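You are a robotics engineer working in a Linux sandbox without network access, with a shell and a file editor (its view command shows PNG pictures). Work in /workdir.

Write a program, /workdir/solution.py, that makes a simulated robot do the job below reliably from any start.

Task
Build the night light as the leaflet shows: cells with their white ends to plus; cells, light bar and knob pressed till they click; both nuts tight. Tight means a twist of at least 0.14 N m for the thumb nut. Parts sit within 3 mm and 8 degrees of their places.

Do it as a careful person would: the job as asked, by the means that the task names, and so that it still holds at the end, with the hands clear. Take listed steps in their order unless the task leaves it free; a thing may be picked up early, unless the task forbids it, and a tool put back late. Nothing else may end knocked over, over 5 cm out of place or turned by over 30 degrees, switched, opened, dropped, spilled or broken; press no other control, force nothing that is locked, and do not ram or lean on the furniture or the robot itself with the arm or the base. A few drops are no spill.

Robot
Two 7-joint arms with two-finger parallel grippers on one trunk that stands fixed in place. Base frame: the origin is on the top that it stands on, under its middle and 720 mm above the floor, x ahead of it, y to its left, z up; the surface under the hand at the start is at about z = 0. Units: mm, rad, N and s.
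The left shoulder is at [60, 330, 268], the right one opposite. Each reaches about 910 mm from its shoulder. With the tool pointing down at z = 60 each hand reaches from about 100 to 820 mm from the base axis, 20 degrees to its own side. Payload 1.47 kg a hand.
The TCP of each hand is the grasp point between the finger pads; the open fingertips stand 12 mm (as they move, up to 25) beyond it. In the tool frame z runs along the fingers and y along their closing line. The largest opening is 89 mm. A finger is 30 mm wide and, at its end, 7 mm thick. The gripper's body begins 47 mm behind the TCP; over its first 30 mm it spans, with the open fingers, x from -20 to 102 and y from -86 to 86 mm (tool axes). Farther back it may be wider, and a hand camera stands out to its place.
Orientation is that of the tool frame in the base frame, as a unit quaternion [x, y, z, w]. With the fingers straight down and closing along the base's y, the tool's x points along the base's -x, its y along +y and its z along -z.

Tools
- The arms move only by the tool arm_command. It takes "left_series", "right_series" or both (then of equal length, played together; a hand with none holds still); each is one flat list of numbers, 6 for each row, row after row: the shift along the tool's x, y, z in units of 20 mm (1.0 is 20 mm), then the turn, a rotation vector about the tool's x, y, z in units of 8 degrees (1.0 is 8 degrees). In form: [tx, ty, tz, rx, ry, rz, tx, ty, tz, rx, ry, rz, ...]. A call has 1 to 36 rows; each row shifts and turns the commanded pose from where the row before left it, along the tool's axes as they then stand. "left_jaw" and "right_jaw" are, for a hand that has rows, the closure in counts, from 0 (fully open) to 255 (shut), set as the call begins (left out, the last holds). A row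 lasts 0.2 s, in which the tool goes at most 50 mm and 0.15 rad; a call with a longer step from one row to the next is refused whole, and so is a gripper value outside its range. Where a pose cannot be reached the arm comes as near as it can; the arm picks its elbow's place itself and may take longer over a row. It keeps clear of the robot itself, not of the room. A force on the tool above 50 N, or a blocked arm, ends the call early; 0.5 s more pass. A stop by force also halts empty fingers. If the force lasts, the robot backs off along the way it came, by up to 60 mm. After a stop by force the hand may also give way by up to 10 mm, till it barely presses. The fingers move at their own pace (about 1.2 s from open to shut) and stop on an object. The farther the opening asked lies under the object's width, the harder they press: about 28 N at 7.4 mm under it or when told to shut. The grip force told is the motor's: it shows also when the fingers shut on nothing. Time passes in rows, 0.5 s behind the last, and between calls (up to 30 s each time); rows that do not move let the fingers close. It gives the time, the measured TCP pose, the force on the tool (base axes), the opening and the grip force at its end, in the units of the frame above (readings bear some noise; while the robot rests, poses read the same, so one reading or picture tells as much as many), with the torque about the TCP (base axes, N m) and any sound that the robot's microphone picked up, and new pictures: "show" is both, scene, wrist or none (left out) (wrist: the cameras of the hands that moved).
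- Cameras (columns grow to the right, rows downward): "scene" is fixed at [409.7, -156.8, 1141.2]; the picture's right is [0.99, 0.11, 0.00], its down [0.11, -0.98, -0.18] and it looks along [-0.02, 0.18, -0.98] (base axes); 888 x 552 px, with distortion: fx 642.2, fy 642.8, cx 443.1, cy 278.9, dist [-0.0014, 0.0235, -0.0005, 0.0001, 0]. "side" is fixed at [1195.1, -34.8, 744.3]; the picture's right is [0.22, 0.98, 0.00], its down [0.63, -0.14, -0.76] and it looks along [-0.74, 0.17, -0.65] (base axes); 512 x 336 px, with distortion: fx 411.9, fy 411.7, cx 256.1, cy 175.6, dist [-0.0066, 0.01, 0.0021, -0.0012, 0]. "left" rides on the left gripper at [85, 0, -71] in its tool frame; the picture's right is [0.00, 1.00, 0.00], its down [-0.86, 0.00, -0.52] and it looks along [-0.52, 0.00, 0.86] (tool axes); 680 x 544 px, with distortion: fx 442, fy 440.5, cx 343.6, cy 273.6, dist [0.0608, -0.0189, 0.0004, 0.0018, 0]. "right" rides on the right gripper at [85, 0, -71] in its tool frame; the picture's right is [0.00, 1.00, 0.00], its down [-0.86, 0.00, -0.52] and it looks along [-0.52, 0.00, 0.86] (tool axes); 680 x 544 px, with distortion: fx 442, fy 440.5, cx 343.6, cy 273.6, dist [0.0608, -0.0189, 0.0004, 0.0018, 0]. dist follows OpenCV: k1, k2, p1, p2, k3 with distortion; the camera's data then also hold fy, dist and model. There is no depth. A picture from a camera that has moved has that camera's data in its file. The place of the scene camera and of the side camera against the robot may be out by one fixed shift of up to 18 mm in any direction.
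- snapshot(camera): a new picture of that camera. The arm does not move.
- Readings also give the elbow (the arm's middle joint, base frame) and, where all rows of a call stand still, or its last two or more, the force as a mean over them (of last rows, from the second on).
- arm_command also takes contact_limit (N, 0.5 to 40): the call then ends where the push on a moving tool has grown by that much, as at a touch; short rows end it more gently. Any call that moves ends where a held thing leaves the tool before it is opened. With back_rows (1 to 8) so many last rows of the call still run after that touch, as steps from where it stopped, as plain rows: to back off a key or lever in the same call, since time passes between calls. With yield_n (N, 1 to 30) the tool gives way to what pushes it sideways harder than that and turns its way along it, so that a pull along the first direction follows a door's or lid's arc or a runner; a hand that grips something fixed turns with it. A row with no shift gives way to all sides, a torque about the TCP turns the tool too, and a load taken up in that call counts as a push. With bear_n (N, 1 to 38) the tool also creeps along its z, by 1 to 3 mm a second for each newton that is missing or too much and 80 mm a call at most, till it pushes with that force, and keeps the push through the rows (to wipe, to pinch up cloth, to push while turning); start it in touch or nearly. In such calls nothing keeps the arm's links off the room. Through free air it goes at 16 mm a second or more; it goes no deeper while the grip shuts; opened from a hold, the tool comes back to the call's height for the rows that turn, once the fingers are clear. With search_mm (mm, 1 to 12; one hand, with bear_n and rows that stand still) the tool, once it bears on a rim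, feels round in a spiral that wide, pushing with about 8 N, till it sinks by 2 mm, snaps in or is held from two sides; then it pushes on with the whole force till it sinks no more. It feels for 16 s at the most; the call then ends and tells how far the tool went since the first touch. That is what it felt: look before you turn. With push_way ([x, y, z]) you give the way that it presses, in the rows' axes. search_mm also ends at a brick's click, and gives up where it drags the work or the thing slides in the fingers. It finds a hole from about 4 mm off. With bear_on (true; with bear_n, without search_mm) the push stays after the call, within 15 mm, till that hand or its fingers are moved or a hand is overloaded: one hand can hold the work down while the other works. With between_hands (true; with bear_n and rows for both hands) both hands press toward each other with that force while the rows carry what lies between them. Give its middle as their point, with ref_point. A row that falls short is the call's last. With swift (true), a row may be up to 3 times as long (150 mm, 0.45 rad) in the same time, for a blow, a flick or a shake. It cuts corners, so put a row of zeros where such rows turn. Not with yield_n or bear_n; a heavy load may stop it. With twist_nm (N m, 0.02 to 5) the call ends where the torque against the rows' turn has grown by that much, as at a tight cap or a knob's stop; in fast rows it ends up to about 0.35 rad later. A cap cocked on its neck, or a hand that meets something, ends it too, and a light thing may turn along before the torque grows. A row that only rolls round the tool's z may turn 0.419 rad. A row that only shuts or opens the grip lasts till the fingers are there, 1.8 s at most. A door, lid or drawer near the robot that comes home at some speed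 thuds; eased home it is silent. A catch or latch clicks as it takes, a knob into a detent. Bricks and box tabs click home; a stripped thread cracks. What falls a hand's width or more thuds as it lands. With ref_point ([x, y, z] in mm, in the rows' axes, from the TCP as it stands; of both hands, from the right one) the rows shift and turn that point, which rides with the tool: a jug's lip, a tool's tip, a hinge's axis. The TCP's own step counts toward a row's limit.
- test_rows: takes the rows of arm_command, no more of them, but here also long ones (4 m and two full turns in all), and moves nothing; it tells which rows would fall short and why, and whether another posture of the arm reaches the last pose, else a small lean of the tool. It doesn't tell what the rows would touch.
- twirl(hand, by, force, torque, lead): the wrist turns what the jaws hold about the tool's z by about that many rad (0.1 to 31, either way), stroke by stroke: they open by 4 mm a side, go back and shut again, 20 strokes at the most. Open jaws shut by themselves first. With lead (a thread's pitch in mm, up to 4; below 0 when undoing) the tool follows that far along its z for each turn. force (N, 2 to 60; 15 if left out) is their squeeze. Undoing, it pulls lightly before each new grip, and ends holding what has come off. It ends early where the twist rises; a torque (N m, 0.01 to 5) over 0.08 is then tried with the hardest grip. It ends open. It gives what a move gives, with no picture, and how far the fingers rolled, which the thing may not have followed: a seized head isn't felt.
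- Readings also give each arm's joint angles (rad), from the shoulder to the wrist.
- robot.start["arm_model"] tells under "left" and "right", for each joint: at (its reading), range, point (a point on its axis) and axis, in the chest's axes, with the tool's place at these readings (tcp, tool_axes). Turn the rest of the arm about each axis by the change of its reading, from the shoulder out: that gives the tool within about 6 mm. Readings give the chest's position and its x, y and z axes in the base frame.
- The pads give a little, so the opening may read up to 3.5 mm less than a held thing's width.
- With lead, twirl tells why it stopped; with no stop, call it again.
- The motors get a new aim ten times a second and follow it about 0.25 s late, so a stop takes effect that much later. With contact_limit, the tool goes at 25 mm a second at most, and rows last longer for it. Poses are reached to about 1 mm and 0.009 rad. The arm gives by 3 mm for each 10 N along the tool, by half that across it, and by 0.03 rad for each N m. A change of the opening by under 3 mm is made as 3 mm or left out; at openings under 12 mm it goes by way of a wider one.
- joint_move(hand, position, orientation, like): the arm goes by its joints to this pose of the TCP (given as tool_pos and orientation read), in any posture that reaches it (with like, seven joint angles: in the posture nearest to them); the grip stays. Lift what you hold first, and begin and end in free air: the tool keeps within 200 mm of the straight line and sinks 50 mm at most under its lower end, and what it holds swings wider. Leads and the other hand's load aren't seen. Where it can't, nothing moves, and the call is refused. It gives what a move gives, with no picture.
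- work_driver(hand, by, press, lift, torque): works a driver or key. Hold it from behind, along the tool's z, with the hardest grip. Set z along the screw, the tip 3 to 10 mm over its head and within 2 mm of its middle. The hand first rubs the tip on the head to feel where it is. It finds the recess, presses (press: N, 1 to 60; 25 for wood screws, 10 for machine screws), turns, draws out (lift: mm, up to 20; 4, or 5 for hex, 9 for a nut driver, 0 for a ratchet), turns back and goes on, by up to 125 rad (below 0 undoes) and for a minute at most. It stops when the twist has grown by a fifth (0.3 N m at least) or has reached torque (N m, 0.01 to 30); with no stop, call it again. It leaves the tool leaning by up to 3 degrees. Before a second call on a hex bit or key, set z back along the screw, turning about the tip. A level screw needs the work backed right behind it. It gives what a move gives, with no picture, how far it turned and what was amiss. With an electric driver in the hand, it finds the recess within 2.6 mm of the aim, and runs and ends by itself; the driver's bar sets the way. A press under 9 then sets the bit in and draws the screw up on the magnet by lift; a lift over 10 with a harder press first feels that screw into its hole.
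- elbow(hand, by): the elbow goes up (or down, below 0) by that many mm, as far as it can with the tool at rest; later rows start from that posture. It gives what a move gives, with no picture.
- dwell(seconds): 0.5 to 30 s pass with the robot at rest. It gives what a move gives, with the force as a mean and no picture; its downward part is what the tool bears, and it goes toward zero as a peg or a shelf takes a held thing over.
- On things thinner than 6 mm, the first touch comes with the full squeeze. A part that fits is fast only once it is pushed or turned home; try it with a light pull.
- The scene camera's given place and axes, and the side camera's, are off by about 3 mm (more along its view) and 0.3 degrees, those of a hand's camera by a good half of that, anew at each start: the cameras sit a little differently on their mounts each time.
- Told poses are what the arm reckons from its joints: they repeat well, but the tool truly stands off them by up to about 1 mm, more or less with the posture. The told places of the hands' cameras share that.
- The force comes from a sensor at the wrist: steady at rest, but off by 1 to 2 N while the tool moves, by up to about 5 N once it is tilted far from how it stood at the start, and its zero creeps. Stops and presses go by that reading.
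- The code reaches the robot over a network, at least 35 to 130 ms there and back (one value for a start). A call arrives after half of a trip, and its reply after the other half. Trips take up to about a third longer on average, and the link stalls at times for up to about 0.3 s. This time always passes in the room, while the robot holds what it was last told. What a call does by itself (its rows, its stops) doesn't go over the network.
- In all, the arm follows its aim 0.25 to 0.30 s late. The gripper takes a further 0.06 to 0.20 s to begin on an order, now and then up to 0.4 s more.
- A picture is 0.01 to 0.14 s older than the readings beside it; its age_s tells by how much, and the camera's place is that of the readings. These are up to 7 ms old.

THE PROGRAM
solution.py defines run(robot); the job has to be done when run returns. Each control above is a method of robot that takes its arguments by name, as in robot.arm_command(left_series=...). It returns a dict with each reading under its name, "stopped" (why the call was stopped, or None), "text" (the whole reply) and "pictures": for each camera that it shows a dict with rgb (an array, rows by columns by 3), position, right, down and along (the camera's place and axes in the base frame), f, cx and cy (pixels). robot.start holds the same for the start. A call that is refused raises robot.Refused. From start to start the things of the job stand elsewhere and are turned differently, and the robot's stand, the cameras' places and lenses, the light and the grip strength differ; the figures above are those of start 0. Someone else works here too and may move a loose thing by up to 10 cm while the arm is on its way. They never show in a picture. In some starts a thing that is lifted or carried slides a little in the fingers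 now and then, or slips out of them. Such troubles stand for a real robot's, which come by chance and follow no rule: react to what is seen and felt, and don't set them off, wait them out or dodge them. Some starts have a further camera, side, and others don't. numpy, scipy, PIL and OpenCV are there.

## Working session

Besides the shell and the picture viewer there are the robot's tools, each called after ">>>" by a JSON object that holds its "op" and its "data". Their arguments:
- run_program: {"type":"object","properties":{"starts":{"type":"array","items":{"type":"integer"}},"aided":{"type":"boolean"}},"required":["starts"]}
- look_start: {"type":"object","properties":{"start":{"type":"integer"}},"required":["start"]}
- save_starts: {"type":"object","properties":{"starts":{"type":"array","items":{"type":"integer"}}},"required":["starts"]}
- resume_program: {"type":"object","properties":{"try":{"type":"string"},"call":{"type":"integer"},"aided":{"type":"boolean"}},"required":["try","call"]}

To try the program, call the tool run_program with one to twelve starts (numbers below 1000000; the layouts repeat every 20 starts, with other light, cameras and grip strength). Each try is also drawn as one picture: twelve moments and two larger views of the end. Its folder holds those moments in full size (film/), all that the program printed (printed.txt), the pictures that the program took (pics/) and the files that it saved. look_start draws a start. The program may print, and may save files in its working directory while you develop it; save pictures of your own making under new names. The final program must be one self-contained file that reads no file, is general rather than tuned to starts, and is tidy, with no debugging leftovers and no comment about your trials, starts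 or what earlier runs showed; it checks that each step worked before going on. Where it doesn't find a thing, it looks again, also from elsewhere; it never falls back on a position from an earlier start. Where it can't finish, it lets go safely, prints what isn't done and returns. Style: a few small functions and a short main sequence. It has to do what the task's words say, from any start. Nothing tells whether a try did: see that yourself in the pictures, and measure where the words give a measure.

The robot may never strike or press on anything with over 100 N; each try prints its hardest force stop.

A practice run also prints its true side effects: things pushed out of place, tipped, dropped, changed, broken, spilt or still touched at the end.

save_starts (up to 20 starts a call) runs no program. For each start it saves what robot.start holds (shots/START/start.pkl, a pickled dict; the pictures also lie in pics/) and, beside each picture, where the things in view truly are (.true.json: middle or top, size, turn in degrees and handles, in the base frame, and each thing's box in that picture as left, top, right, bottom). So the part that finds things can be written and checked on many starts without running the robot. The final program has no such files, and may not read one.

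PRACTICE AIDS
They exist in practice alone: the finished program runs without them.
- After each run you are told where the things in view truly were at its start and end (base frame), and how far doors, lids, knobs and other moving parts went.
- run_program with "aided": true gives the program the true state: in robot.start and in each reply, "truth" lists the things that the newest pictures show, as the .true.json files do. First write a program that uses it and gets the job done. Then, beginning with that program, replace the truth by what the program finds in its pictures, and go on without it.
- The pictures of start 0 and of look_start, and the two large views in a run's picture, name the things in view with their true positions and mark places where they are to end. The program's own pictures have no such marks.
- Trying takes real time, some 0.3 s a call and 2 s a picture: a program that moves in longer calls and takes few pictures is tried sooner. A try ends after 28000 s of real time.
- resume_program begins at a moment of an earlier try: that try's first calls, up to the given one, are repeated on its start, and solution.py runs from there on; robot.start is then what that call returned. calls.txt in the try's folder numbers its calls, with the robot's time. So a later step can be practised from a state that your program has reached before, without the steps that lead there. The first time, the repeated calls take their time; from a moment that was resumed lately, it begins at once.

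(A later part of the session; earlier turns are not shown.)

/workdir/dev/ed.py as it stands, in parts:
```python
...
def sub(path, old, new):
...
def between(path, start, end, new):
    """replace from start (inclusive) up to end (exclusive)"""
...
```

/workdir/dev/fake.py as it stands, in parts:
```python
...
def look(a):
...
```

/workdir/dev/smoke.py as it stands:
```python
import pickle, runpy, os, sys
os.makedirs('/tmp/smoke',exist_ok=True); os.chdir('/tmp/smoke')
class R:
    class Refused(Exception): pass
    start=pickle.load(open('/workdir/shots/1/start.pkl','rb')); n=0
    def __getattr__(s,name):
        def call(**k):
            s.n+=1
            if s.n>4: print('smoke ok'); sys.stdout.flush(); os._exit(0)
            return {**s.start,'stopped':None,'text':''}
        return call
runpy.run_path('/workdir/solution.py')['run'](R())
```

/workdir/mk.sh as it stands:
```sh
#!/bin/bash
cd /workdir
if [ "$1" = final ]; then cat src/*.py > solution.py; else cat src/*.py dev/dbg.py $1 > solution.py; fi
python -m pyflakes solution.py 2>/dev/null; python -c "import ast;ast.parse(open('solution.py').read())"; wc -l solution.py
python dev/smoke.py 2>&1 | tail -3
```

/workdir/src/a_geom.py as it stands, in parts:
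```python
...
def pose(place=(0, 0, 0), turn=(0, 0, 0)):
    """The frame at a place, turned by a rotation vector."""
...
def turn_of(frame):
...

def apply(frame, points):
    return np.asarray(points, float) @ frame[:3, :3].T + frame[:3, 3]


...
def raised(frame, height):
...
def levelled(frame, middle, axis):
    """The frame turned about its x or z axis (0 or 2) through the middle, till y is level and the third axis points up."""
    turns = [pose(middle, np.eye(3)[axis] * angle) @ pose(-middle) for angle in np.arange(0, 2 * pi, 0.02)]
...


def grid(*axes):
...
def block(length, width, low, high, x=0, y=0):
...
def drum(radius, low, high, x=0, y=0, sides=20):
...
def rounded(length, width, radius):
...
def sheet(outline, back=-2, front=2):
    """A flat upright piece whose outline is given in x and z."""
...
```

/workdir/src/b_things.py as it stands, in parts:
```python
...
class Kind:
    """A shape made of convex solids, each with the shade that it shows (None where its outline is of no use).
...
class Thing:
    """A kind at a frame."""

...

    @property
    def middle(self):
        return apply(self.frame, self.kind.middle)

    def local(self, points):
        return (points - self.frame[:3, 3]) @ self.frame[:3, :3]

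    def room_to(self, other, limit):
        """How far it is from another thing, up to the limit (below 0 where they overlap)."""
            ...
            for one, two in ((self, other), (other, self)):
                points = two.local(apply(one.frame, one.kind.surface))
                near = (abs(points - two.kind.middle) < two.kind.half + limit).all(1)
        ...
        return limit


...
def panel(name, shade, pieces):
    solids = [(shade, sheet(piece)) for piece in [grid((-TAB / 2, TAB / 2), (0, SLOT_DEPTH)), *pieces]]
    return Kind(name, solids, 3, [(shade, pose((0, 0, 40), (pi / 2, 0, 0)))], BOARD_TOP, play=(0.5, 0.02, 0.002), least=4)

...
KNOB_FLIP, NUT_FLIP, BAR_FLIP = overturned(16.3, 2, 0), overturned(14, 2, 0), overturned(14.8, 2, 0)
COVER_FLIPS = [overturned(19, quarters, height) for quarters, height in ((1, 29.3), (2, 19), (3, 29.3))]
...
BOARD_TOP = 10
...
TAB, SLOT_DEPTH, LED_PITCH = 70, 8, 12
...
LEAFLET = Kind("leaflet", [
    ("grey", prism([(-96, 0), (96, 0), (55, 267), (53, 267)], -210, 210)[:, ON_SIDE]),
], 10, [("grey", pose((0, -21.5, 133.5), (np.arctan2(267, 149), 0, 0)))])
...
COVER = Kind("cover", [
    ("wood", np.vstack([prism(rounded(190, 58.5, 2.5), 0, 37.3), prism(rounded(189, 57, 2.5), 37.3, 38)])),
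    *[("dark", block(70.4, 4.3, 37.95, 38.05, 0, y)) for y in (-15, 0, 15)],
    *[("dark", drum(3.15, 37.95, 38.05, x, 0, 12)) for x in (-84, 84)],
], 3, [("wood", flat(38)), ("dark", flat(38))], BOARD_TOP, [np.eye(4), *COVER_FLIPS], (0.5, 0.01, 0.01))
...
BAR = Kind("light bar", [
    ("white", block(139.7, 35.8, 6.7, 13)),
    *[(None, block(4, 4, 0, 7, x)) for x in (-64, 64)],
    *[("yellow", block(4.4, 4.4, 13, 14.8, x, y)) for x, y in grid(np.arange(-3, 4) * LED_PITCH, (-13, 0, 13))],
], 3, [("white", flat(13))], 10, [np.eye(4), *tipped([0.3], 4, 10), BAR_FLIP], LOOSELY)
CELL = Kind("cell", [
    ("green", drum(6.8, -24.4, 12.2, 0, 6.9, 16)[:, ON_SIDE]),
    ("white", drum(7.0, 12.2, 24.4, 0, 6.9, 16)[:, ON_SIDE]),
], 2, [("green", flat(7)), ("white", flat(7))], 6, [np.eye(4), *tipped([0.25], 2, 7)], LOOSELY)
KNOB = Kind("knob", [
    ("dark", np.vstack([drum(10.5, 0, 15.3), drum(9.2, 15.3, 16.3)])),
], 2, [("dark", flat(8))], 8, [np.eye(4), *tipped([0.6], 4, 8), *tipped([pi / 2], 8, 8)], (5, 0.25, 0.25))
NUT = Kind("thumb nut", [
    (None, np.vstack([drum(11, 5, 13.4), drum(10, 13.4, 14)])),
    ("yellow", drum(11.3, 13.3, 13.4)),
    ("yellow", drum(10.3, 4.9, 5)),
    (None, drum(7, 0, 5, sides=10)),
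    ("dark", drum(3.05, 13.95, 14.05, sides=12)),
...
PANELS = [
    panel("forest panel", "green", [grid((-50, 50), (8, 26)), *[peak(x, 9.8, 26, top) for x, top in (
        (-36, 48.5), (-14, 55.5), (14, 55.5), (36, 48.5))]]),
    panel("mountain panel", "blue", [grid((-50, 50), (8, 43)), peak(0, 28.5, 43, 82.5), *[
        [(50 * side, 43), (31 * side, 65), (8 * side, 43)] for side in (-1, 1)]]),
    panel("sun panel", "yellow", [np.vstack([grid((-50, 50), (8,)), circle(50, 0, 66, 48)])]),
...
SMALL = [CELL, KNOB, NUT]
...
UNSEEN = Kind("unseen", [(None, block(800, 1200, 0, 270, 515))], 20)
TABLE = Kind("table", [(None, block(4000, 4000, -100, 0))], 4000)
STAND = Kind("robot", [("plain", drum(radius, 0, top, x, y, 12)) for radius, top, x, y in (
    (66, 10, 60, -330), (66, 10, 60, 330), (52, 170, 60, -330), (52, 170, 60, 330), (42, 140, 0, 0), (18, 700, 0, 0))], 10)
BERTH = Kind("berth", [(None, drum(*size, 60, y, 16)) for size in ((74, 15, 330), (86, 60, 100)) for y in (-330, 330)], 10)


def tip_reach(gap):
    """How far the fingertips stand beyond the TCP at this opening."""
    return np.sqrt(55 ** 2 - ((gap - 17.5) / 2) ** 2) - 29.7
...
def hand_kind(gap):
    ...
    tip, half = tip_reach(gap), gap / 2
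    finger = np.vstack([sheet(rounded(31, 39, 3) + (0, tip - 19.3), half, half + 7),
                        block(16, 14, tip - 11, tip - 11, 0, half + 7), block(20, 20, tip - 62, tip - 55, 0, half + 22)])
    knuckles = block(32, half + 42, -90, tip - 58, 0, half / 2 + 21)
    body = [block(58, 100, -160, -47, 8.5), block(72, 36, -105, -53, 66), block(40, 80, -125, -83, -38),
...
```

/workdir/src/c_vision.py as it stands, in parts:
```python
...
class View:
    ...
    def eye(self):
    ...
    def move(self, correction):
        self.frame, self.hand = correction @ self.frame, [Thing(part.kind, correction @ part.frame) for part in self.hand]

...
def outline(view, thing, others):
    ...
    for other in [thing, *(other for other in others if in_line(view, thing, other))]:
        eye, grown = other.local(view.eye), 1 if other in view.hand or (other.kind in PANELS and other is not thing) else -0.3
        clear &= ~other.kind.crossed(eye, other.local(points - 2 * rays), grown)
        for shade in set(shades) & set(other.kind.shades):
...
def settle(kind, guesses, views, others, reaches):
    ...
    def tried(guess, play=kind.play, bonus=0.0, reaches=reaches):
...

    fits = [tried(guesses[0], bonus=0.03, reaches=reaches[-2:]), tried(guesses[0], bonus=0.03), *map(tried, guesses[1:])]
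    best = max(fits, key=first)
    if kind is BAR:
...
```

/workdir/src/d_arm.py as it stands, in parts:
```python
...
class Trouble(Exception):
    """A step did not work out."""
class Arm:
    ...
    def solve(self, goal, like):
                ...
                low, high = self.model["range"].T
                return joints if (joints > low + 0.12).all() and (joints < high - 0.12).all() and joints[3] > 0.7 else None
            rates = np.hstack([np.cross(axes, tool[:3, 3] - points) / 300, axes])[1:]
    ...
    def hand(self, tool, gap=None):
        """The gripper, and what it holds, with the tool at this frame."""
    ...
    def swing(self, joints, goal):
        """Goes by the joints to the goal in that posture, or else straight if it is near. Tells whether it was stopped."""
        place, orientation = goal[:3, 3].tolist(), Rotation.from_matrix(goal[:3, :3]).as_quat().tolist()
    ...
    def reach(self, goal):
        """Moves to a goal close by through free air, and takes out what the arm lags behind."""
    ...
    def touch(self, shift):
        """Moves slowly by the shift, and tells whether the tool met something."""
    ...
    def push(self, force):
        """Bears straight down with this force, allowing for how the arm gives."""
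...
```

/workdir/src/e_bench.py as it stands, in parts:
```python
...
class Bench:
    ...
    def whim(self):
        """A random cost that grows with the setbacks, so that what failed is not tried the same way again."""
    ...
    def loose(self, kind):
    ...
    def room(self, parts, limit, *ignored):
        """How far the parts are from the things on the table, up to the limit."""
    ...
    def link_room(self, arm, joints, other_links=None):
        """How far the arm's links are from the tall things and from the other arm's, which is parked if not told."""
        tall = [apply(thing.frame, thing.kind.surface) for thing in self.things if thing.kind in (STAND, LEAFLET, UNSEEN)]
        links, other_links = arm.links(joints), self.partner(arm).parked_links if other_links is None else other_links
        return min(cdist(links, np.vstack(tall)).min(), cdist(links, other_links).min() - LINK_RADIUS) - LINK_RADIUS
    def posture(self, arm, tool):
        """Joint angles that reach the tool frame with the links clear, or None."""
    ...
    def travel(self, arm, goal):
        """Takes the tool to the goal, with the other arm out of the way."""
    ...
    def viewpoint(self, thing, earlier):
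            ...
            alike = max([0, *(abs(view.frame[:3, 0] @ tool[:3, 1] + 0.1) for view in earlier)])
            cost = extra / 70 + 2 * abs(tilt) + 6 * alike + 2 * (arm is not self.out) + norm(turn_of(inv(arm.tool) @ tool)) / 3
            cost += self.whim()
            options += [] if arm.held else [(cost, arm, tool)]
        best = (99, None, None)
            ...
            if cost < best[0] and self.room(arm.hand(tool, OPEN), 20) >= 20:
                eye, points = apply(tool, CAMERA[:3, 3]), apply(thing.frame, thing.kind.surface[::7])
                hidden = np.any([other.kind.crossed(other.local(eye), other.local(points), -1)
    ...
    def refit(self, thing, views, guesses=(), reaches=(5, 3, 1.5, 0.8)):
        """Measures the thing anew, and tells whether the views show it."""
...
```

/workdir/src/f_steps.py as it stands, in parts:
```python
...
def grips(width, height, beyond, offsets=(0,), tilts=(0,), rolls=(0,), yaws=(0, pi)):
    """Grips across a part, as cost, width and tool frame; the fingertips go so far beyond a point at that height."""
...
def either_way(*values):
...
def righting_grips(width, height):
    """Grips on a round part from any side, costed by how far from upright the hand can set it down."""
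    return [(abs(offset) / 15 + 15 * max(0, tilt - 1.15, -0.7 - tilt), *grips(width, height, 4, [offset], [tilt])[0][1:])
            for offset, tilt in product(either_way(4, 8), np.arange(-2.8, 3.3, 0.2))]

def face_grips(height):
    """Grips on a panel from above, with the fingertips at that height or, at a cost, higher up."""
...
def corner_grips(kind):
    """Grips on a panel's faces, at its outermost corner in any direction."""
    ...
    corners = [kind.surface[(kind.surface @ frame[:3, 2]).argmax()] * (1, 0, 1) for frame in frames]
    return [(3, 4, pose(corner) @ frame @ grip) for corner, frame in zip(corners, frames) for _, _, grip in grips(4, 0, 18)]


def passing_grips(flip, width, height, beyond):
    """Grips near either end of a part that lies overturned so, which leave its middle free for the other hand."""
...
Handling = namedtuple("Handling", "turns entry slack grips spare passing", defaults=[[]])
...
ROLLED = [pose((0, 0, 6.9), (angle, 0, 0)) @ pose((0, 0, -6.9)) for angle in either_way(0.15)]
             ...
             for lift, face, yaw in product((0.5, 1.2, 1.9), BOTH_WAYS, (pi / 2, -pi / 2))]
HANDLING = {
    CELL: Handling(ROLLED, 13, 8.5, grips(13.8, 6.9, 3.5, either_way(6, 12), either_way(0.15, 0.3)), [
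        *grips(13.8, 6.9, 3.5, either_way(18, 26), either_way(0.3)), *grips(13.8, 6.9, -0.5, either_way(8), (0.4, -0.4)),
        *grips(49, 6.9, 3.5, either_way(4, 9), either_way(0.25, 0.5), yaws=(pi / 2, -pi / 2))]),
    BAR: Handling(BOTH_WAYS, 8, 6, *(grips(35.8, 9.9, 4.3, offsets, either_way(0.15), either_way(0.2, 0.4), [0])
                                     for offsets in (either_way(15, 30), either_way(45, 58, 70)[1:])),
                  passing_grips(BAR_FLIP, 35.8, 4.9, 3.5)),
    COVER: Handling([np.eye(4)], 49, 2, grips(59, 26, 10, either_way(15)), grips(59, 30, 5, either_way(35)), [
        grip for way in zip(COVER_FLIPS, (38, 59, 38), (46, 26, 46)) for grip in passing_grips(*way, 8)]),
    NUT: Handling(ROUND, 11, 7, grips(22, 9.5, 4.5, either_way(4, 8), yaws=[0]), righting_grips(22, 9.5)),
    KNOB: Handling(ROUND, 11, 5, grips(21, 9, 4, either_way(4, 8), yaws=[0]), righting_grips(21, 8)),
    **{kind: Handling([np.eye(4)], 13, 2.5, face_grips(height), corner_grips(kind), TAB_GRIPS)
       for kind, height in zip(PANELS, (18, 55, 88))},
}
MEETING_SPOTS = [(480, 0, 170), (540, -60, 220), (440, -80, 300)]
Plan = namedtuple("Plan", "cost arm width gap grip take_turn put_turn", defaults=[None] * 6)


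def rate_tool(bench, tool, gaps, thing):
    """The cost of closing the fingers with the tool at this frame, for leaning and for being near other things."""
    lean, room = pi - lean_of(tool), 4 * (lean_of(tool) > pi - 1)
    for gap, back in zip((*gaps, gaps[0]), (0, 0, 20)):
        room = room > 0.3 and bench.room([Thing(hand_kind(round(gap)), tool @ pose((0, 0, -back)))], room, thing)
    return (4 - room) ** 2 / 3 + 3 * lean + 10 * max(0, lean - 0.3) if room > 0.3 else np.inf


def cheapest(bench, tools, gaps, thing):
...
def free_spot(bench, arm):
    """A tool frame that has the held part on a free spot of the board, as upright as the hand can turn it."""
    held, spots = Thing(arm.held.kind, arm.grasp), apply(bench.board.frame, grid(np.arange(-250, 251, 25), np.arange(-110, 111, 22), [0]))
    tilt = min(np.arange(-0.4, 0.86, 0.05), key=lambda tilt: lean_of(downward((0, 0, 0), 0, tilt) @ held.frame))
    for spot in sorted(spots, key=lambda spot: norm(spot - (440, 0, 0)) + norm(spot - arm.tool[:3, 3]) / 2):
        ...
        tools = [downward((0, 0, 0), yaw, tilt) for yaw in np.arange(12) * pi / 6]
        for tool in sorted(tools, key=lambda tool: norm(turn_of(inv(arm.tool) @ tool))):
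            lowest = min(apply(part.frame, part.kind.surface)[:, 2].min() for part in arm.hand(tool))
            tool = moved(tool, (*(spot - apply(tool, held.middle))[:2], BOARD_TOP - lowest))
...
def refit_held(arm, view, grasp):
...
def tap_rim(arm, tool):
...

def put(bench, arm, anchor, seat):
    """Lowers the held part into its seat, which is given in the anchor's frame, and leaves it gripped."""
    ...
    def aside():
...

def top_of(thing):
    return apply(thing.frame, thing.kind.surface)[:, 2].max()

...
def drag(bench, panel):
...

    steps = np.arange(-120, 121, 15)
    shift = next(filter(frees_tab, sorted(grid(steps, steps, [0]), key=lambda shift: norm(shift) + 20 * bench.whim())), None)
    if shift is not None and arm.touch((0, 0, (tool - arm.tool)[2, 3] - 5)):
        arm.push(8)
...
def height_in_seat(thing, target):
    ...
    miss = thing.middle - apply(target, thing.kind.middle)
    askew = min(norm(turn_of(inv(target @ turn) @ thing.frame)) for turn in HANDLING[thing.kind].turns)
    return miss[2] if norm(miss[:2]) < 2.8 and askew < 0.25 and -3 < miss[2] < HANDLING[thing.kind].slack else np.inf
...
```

```bash
cd /workdir; awk 'length>120 {print FILENAME":"FNR": "length}' src/*.py; cat dev/dbg.py; cat dev/ed.py; ls runs | tail -30
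```

```text
src/a_geom.py:67: 123
src/b_things.py:95: 122
src/b_things.py:188: 123
src/b_things.py:189: 123
src/b_things.py:214: 121
src/c_vision.py:32: 122
src/c_vision.py:79: 126
src/c_vision.py:242: 121
src/d_arm.py:57: 123
src/d_arm.py:116: 123
src/e_bench.py:40: 122
src/e_bench.py:174: 127
src/f_steps.py:23: 121
src/f_steps.py:36: 124
src/f_steps.py:54: 121
src/f_steps.py:143: 138
src/f_steps.py:298: 125
src/f_steps.py:369: 121


# ---- debugging appendix (not part of the final program)
import time as _time, traceback as _tb, pickle as _pk
_LOG = open("log.txt", "w", buffering=1)
_S = dict(calls=0, clock=0.0, truth={}, views=[], t0=_time.time())
_NAMES = {'board': 'board', 'leaflet': 'leaflet', 'base': 'light base', 'light bar': 'bar', 'thumb nut': 'nut'}
def _f(a, n=1): return '[' + ' '.join(f'{x:.{n}f}' for x in np.ravel(a)) + ']'
def _log(*a): print(f"#{_S['calls']} {_S['clock']:.0f}s", *a, file=_LOG)
def _fr(kind, F): return f"{_f(apply(F, kind.middle))} yaw {np.degrees(np.arctan2(-F[0,1], F[1,1])):.1f} lean {np.degrees(lean_of(F)):.1f}"
def _vs(kind, F):
    c = [t for t in _S['truth'].get(_NAMES.get(kind.name, kind.name), [])]
    if not c: return ''
    t = min(c, key=lambda t: norm(t['centre'] - apply(F, kind.middle)))
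    return f" | d {_f(apply(F, kind.middle) - t['centre'])} yaw {t['yaw']:.0f} tilt {t['tilt']}"
class _Robot:
    def __init__(s, robot): s.r = robot; s.start = robot.start; s.note(robot.start)
    def note(s, r):
        _S['clock'] = r.get('clock', _S['clock'])
        for k in ('board', 'leaflet', 'light base', 'cover', 'bar', 'nut', 'cell', 'knob', 'forest panel', 'mountain panel', 'sun panel'):
            c = [t for t in r.get('truth', []) if k in t['name'].replace('night light kit', 'kit')]
            if c: _S['truth'][k] = c
    def __getattr__(s, name):
        def call(**k):
            _S['calls'] += 1
            try: r = getattr(s.r, name)(**k)
            except s.r.Refused as e:
                _log('REFUSED', name, e); raise
            s.note(r)
            x = ' | '.join(l for l in r['text'].split('\n') if l and not l.startswith(('left_', 'right_', 'chest', 'clock', 'left joints', 'right joints', 'picture')))
            if x and (r['stopped'] or 'heard' in x or 'reach' in x): _log('    >>', x[:200])
            return r
        return s.r.Refused if name == 'Refused' else call
def _wrap(owner, name, after):
    g = globals(); f = g[name] if owner is None else getattr(owner, name)
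    def w(*a, **k):
        t = _time.process_time(); r = f(*a, **k); m = after(r, *a, **k)
        dt = _time.process_time() - t
        if m: _log(m + (f' ({dt:.0f} cpu)' if dt > 3 else ''))
        return r
    if owner is None: g[name] = w
    else: setattr(owner, name, w)
def _st(a): return f"{a.side[0]} {_f(a.tool[:3,3])} gap {a.gap} F {_f(a.force - a.zero)} Mz {a.moment[2]}"
_wrap(None, 'search', lambda r, kind, views, others: f"search {kind.name} {r[0][1]:.2f} {_fr(kind, r[0][0].frame)}{_vs(kind, r[0][0].frame)}")
_settle = settle
def settle(kind, guesses, views, others, reaches):
    r = _settle(kind, guesses, views, others, reaches); _S['support'] = r[1]; _S['found'] = r[0].frame; return r
_wrap(Bench, 'refit', lambda r, b, t, views, *a, **k: f"  refit {t.kind.name} n{len(views)} {_S['support']:.2f} {_fr(t.kind, _S['found'])}{_vs(t.kind, _S['found'])}")
_fit = fit
def fit(*a, **k):
    r = _fit(*a, **k); _S['fit'] = r; return r
_wrap(None, 'refit_held', lambda r, a, v, g: f"  held {r:.2f} in tool {_f(apply(a.grasp, a.held.kind.middle))} turn {_f(np.degrees(turn_of(a.grasp @ inv(_S['held0']))))} {_fr(a.held.kind, v.hand[1].frame)}{_vs(a.held.kind, v.hand[1].frame)}")
_wrap(None, 'plan_grip', lambda r, b, t, c, *a: c and f"plan {t.kind.name} {'direct' if a else 'passing' if c is HANDLING[t.kind].passing else 'detour'} {r.cost:.1f} " + (f"{r.arm.side} gap {r.gap:.0f} grip {_f(r.grip[:3,3])} z {_f(r.grip[:3,2],2)} tool z {_f((t.frame @ r.take_turn @ r.grip)[:3,2],2)}" if r.arm else ''))
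_wrap(None, 'release', lambda r, a: "released")
_wrap(None, 'height_in_seat', lambda r, t, T: f"seat? {t.kind.name} {r:.1f} miss {_f(t.middle - apply(T, t.kind.middle))}")
def _picked(r, b, t, p):
    a = p.arm; _S['held0'] = a.grasp; return f"picked {t.kind.name} last look {_S['fit'][1]:.2f} {_fr(t.kind, t.frame)} in tool {_f(apply(a.grasp, t.kind.middle))} gap {a.gap} F {_f(a.force - a.zero)}"
_wrap(None, 'take', _picked)
_wrap(None, 'tap_rim', lambda r, a, t: f"   tapped {_f(apply(a.grasp, a.held.kind.middle))}")
_wrap(None, 'drag', lambda r, *a: f'dragged {r}')
_wrap(None, 'hand_over', lambda r, *a: 'handed over')
_wrap(Bench, 'follow', lambda r, b, a, g: f"   go {a.side[0]} {_f(g[:3,3],0)} q {_f(a.joints)} links {b.link_room(a, a.joints):.0f}")
_wrap(Arm, 'reach', lambda r, a, g: f"   reach err {_f((a.tool - g)[:3,3])} {_st(a)}")
_wrap(Arm, 'touch', lambda r, a, s: f"   touch {r} {_st(a)}")
_wrap(Arm, 'push', lambda r, a, f: f"   push {f} {_st(a)}")
_wrap(Arm, 'roll', lambda r, a, ang, *x, **k: f"   roll {ang:.2f} {r} yaw {yaw_of(a.tool):.2f} j1 {a.joints[0]:.1f} j7 {a.joints[6]:.2f} links {_S['bench'].link_room(a, a.joints):.0f} {_st(a)}")
_wrap(Arm, 'calibrate', lambda r, a, v: f"calibrate {_f((a.camera - CAMERA)[:3,3], 2)} {_S['fit'][1]:.2f}")
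_wrap(None, 'install', lambda r, b, k, *a: f"=== DONE {k.name}")
def _kn(k): return k.name + ('/c' if k is COVERED_BASE else '')
def _looked(v, a):
    _S['views'].append(dict(call=_S['calls'], side=a.side, frame=v.frame, tool=a.tool, gap=a.gap, held=a.held and (_kn(a.held.kind), a.grasp),
        things=[(_kn(t.kind), t.frame) for t in _S['bench'].others()], truth=a.reply.get('truth')))
    _pk.dump(_S['views'], open('views.pkl', 'wb'))
_wrap(Arm, 'look', _looked)
_wrap(Bench, '__init__', lambda r, b, robot: _S.update(bench=b))
_Ti = Trouble.__init__
def _ti(s, m): _log('!!! TROUBLE', m, _S.get('shut') if 'caught' in m else ''); _Ti(s, m)
_wrap(Arm, 'grip', lambda r, a, g: _S.update(shut=a.gap) if g == 0 else None)
Trouble.__init__ = _ti
_run = run
def run(robot):
    try: _run(_Robot(robot))
    except Exception:
        _log(_tb.format_exc()); print('CRASH', _tb.format_exc()[-300:])
    _log(f'END real {_time.time() - _S["t0"]:.0f} cpu {_time.process_time():.0f}')
B,C,D,E,F=[f'/workdir/src/{x}.py' for x in ('b_things','c_vision','d_arm','e_bench','f_steps')]
A='/workdir/src/a_geom.py'; G='/workdir/dev/dbg.py'
def sub(path, old, new):
    s=open(path).read(); assert s.count(old)==1, (path, s.count(old), old); open(path,'w').write(s.replace(old,new))
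def between(path, start, end, new):
    """replace from start (inclusive) up to end (exclusive)"""
    s=open(path).read(); i=s.index(start); j=s.index(end,i) if end else len(s); open(path,'w').write(s[:i]+new+s[j:])
020_start145
020_start147
020_start148
020_start150
020_start151
020_start154
020_start155
020_start159
022_start160
023_start125
024_start139
025_start125
026_start139
027_start139
028_start122
029_start163
029_start164
029_start166
029_start169
029_start170
029_start172
029_start173
029_start174
029_start175
029_start176
029_start177
029_start178
030_start173
031_start173
032_start122
```

```bash
cd /workdir; cp -r src /workdir/dev/src_before_tidy; PYTHONPATH=dev python - <<'EOF'
from ed import *
sub(A,'''    """The frame turned about its x or z axis (0 or 2) through the middle, till y is level and the third axis points up."""''',
'''    """The frame turned about its x or z axis (0 or 2) through the middle, till y is level and the third axis is up."""''')
sub(B,'''    return Kind(name, solids, 3, [(shade, pose((0, 0, 40), (pi / 2, 0, 0)))], BOARD_TOP, play=(0.5, 0.02, 0.002), least=4)''',
'''    face = pose((0, 0, 40), (pi / 2, 0, 0))
    return Kind(name, solids, 3, [(shade, face)], BOARD_TOP, play=(0.5, 0.02, 0.002), least=4)''')
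sub(B,'''STAND = Kind("robot", [("plain", drum(radius, 0, top, x, y, 12)) for radius, top, x, y in (
    (66, 10, 60, -330), (66, 10, 60, 330), (52, 170, 60, -330), (52, 170, 60, 330), (42, 140, 0, 0), (18, 700, 0, 0))], 10)
BERTH = Kind("berth", [(None, drum(*size, 60, y, 16)) for size in ((74, 15, 330), (86, 60, 100)) for y in (-330, 330)], 10)''',
'''STAND = Kind("robot", [
    *[("plain", drum(radius, 0, top, 60, y, 12)) for radius, top in ((66, 10), (52, 170)) for y in (-330, 330)],
    *[("plain", drum(radius, 0, top, sides=12)) for radius, top in ((42, 140), (18, 700))],
], 10)
BERTH = Kind("berth", [
    (None, drum(*size, 60, y, 16)) for size in ((74, 15, 330), (86, 60, 100)) for y in (-330, 330)
], 10)''')
sub(B,'''    finger = np.vstack([sheet(rounded(31, 39, 3) + (0, tip - 19.3), half, half + 7),
                        block(16, 14, tip - 11, tip - 11, 0, half + 7), block(20, 20, tip - 62, tip - 55, 0, half + 22)])''',
'''    finger = np.vstack([sheet(rounded(31, 39, 3) + (0, tip - 19.3), half, half + 7),
                        block(16, 14, tip - 11, tip - 11, 0, half + 7),
                        block(20, 20, tip - 62, tip - 55, 0, half + 22)])''')
sub(C,'''        self.frame, self.hand = correction @ self.frame, [Thing(part.kind, correction @ part.frame) for part in self.hand]''',
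'''        self.frame = correction @ self.frame
        self.hand = [Thing(part.kind, correction @ part.frame) for part in self.hand]''')
sub(C,'''        eye, grown = other.local(view.eye), 1 if other in view.hand or (other.kind in PANELS and other is not thing) else -0.3
''','''        eye, unsure = other.local(view.eye), other in view.hand or (other.kind in PANELS and other is not thing)
''')
sub(C,'''other.local(points - 2 * rays), grown)''','''other.local(points - 2 * rays), 1 if unsure else -0.3)''')
sub(C,'''    fits = [tried(guesses[0], bonus=0.03, reaches=reaches[-2:]), tried(guesses[0], bonus=0.03), *map(tried, guesses[1:])]
    best = max(fits, key=first)''','''    trusted = [tried(guesses[0], bonus=0.03, reaches=some) for some in (reaches[-2:], reaches)]
    best = max(*trusted, *map(tried, guesses[1:]), key=first)''')
sub(D,'''                return joints if (joints > low + 0.12).all() and (joints < high - 0.12).all() and joints[3] > 0.7 else None''',
'''                return joints if np.minimum(joints - low, high - joints).min() > 0.12 and joints[3] > 0.7 else None''')
sub(D,'''        """Goes by the joints to the goal in that posture, or else straight if it is near. Tells whether it was stopped."""''',
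'''        """Goes by the joints to the goal in that posture, or else straight if near. Tells whether it was stopped."""''')
sub(E,'''        tall = [apply(thing.frame, thing.kind.surface) for thing in self.things if thing.kind in (STAND, LEAFLET, UNSEEN)]
''','''        tall = [thing.surface for thing in self.things if thing.kind in (STAND, LEAFLET, UNSEEN)]
''')
sub(B,'''    def local(self, points):''','''    @property
    def surface(self):
        return apply(self.frame, self.kind.surface)

    def local(self, points):''')
sub(B,'''two.local(apply(one.frame, one.kind.surface))''','''two.local(one.surface)''')
sub(E,'''            cost = extra / 70 + 2 * abs(tilt) + 6 * alike + 2 * (arm is not self.out) + norm(turn_of(inv(arm.tool) @ tool)) / 3
            cost += self.whim()
''','''            way = 2 * (arm is not self.out) + angle_between(arm.tool, tool) / 3
            cost = extra / 70 + 2 * abs(tilt) + 6 * alike + way + self.whim()
''')
sub(E,'''apply(thing.frame, thing.kind.surface[::7])''','''thing.surface[::7]''')
sub(A,'''def apply(frame, points):''','''def angle_between(one, other):
    return norm(turn_of(inv(one) @ other))


def apply(frame, points):''')
sub(F,'''    return [(abs(offset) / 15 + 15 * max(0, tilt - 1.15, -0.7 - tilt), *grips(width, height, 4, [offset], [tilt])[0][1:])
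            for offset, tilt in product(either_way(4, 8), np.arange(-2.8, 3.3, 0.2))]''',
'''    def cost(offset, tilt):
        return abs(offset) / 15 + 15 * max(0, tilt - 1.15, -0.7 - tilt)

    return [(cost(offset, tilt), *grips(width, height, 4, [offset], [tilt])[0][1:])
            for offset, tilt in product(either_way(4, 8), np.arange(-2.8, 3.3, 0.2))]''')
sub(F,'''    return [(3, 4, pose(corner) @ frame @ grip) for corner, frame in zip(corners, frames) for _, _, grip in grips(4, 0, 18)]''',
'''    return [(3, 4, pose(corner) @ frame @ grip)
            for corner, frame in zip(corners, frames) for _, _, grip in grips(4, 0, 18)]''')
sub(F,'''    CELL: Handling(ROLLED, 13, 8.5, grips(13.8, 6.9, 3.5, either_way(6, 12), either_way(0.15, 0.3)), [''','''    CELL: Handling(ROLLED, 13, 8.5, grips(13.8, 6.9, 3.5, either_way(6, 12), either_way(0.15, 0.3)), [''')
sub(F,'''    held, spots = Thing(arm.held.kind, arm.grasp), apply(bench.board.frame, grid(np.arange(-250, 251, 25), np.arange(-110, 111, 22), [0]))
''','''    held = Thing(arm.held.kind, arm.grasp)
    spots = apply(bench.board.frame, grid(np.arange(-250, 251, 25), np.arange(-110, 111, 22), [0]))
''')
sub(F,'''key=lambda tool: norm(turn_of(inv(arm.tool) @ tool))):''','''key=lambda tool: angle_between(arm.tool, tool)):''')
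sub(F,'''min(apply(part.frame, part.kind.surface)[:, 2].min() for part in arm.hand(tool))''','''min(part.surface[:, 2].min() for part in arm.hand(tool))''')
sub(F,'''    return apply(thing.frame, thing.kind.surface)[:, 2].max()''','''    return thing.surface[:, 2].max()''')
sub(F,'''min(norm(turn_of(inv(target @ turn) @ thing.frame)) for turn''','''min(angle_between(target @ turn, thing.frame) for turn''')
sub(F,'''    steps = np.arange(-120, 121, 15)
    shift = next(filter(frees_tab, sorted(grid(steps, steps, [0]), key=lambda shift: norm(shift) + 20 * bench.whim())), None)
''','''    shifts = sorted(grid(*[np.arange(-120, 121, 15)] * 2, [0]), key=lambda shift: norm(shift) + 20 * bench.whim())
    shift = next(filter(frees_tab, shifts), None)
''')
between(F,'def put(bench, arm, anchor, seat):','def top_of(thing):','''def over_seat(arm, anchor, seat, height, side=0):
    """The tool frame that has the held part so high over its seat, which is given in the anchor's frame."""
    return raised(anchor.frame @ seat @ pose((0, side, 0)) @ inv(arm.grasp), height)


def sight_seat(bench, arm, anchor, seat, grasp):
    """Measures the anchor and the held part, first from beside the seat and then from right over it."""
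    def look_from(tool):
        bench.travel(arm, tool)
        view = arm.look()
        refit_held(arm, view, grasp)
        return view

    def merit(tool):
        return bench.posture(arm, tool) is not None, bench.room(arm.hand(tool), 20), anchor.local(tool[:3, 3])[1]

    entry = HANDLING[arm.held.kind].entry
    sides = [over_seat(arm, anchor, seat, entry + 30) @ pose((0, side, 0)) for side in (-45, 45)]
    view = look_from(max(sides, key=merit))
    if not bench.refit(anchor, [view], reaches=(8, 5, 3, 1.5, 0.8)):
        raise Trouble(f"the {anchor.kind.name} is not where it was")
    bench.refit(anchor, [view, look_from(over_seat(arm, anchor, seat, entry + 14))], reaches=(3, 1.5, 0.8))


def sink(arm, seated, slack):
    """Lowers the tool gently toward that frame, and tells whether it came within the slack."""
    for _ in range(3):
        arm.touch((0, 0, (seated - arm.tool)[2, 3] - 3))
        if (arm.tool - seated)[2, 3] < slack:
            return True
        arm.push(4)
    return False


def put(bench, arm, anchor, seat):
    """Lowers the held part into its seat and leaves it gripped. Where it does not go in, tries a little aside."""
    kind, handling, grasp = arm.held.kind, HANDLING[arm.held.kind], arm.grasp
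    for offset in sorted(grid(*[either_way(1, 2)] * 2), key=norm)[:13]:
        sight_seat(bench, arm, anchor, seat, grasp)
        if kind in PANELS:
            tap_rim(arm, over_seat(arm, anchor, seat, SLOT_DEPTH, 6))
        arm.reach(over_seat(arm, anchor, seat, handling.entry + 5) @ pose((*offset, 0)))
        if sink(arm, over_seat(arm, anchor, seat, 0), handling.slack):
            return
        arm.move(raised(arm.aim, handling.entry + 8), 4)
    raise Trouble(f"the {kind.name} does not go in")


''')
EOF
awk 'length>120 {print FILENAME":"FNR": "length": "$0}' src/*.py; ./mk.sh
```

```text
src/f_steps.py:58: 121:         *grips(13.8, 6.9, 3.5, either_way(18, 26), either_way(0.3)), *grips(13.8, 6.9, -0.5, either_way(8), (0.4, -0.4)),
src/f_steps.py:390: 121:     near = [part for kind in (CELL, BAR, KNOB, NUT, COVER) for part in bench.loose(kind) if part.room_to(thing, 25) < 25]
1598 solution.py
smoke ok
```

```bash
cd /workdir; PYTHONPATH=dev python - <<'EOF'
from ed import *
between(F,'HANDLING = {','MEETING_SPOTS','''HANDLING = {
    CELL: Handling(
        ROLLED, entry=13, slack=8.5,
        grips=grips(13.8, 6.9, 3.5, either_way(6, 12), either_way(0.15, 0.3)),
        spare=[*grips(13.8, 6.9, 3.5, either_way(18, 26), either_way(0.3)),
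               *grips(13.8, 6.9, -0.5, either_way(8), (0.4, -0.4)),
               *grips(49, 6.9, 3.5, either_way(4, 9), either_way(0.25, 0.5), yaws=(pi / 2, -pi / 2))]),
    BAR: Handling(
        BOTH_WAYS, entry=8, slack=6,
        grips=grips(35.8, 9.9, 4.3, either_way(15, 30), either_way(0.15), either_way(0.2, 0.4), [0]),
        spare=grips(35.8, 9.9, 4.3, either_way(45, 58, 70)[1:], either_way(0.15), either_way(0.2, 0.4), [0]),
        passing=passing_grips(BAR_FLIP, 35.8, 4.9, 3.5)),
    COVER: Handling(
        [np.eye(4)], entry=49, slack=2,
        grips=grips(59, 26, 10, either_way(15)),
        spare=grips(59, 30, 5, either_way(35)),
        passing=[grip for way in zip(COVER_FLIPS, (38, 59, 38), (46, 26, 46)) for grip in passing_grips(*way, 8)]),
    NUT: Handling(
        ROUND, entry=11, slack=7, grips=grips(22, 9.5, 4.5, either_way(4, 8), yaws=[0]), spare=righting_grips(22, 9.5)),
    KNOB: Handling(
        ROUND, entry=11, slack=5, grips=grips(21, 9, 4, either_way(4, 8), yaws=[0]), spare=righting_grips(21, 8)),
    **{kind: Handling(
        [np.eye(4)], entry=13, slack=2.5, grips=face_grips(height), spare=corner_grips(kind), passing=TAB_GRIPS)
       for kind, height in zip(PANELS, (18, 55, 88))},
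}
''')
sub(F,'''    near = [part for kind in (CELL, BAR, KNOB, NUT, COVER) for part in bench.loose(kind) if part.room_to(thing, 25) < 25]
''','''    near = [part for kind in (*SMALL, BAR, COVER) for part in bench.loose(kind) if part.room_to(thing, 25) < 25]
''')
EOF
awk 'length>120 {print FILENAME":"FNR": "length": "$0}' src/*.py; ./mk.sh final
```

```text
1524 solution.py
smoke ok
```

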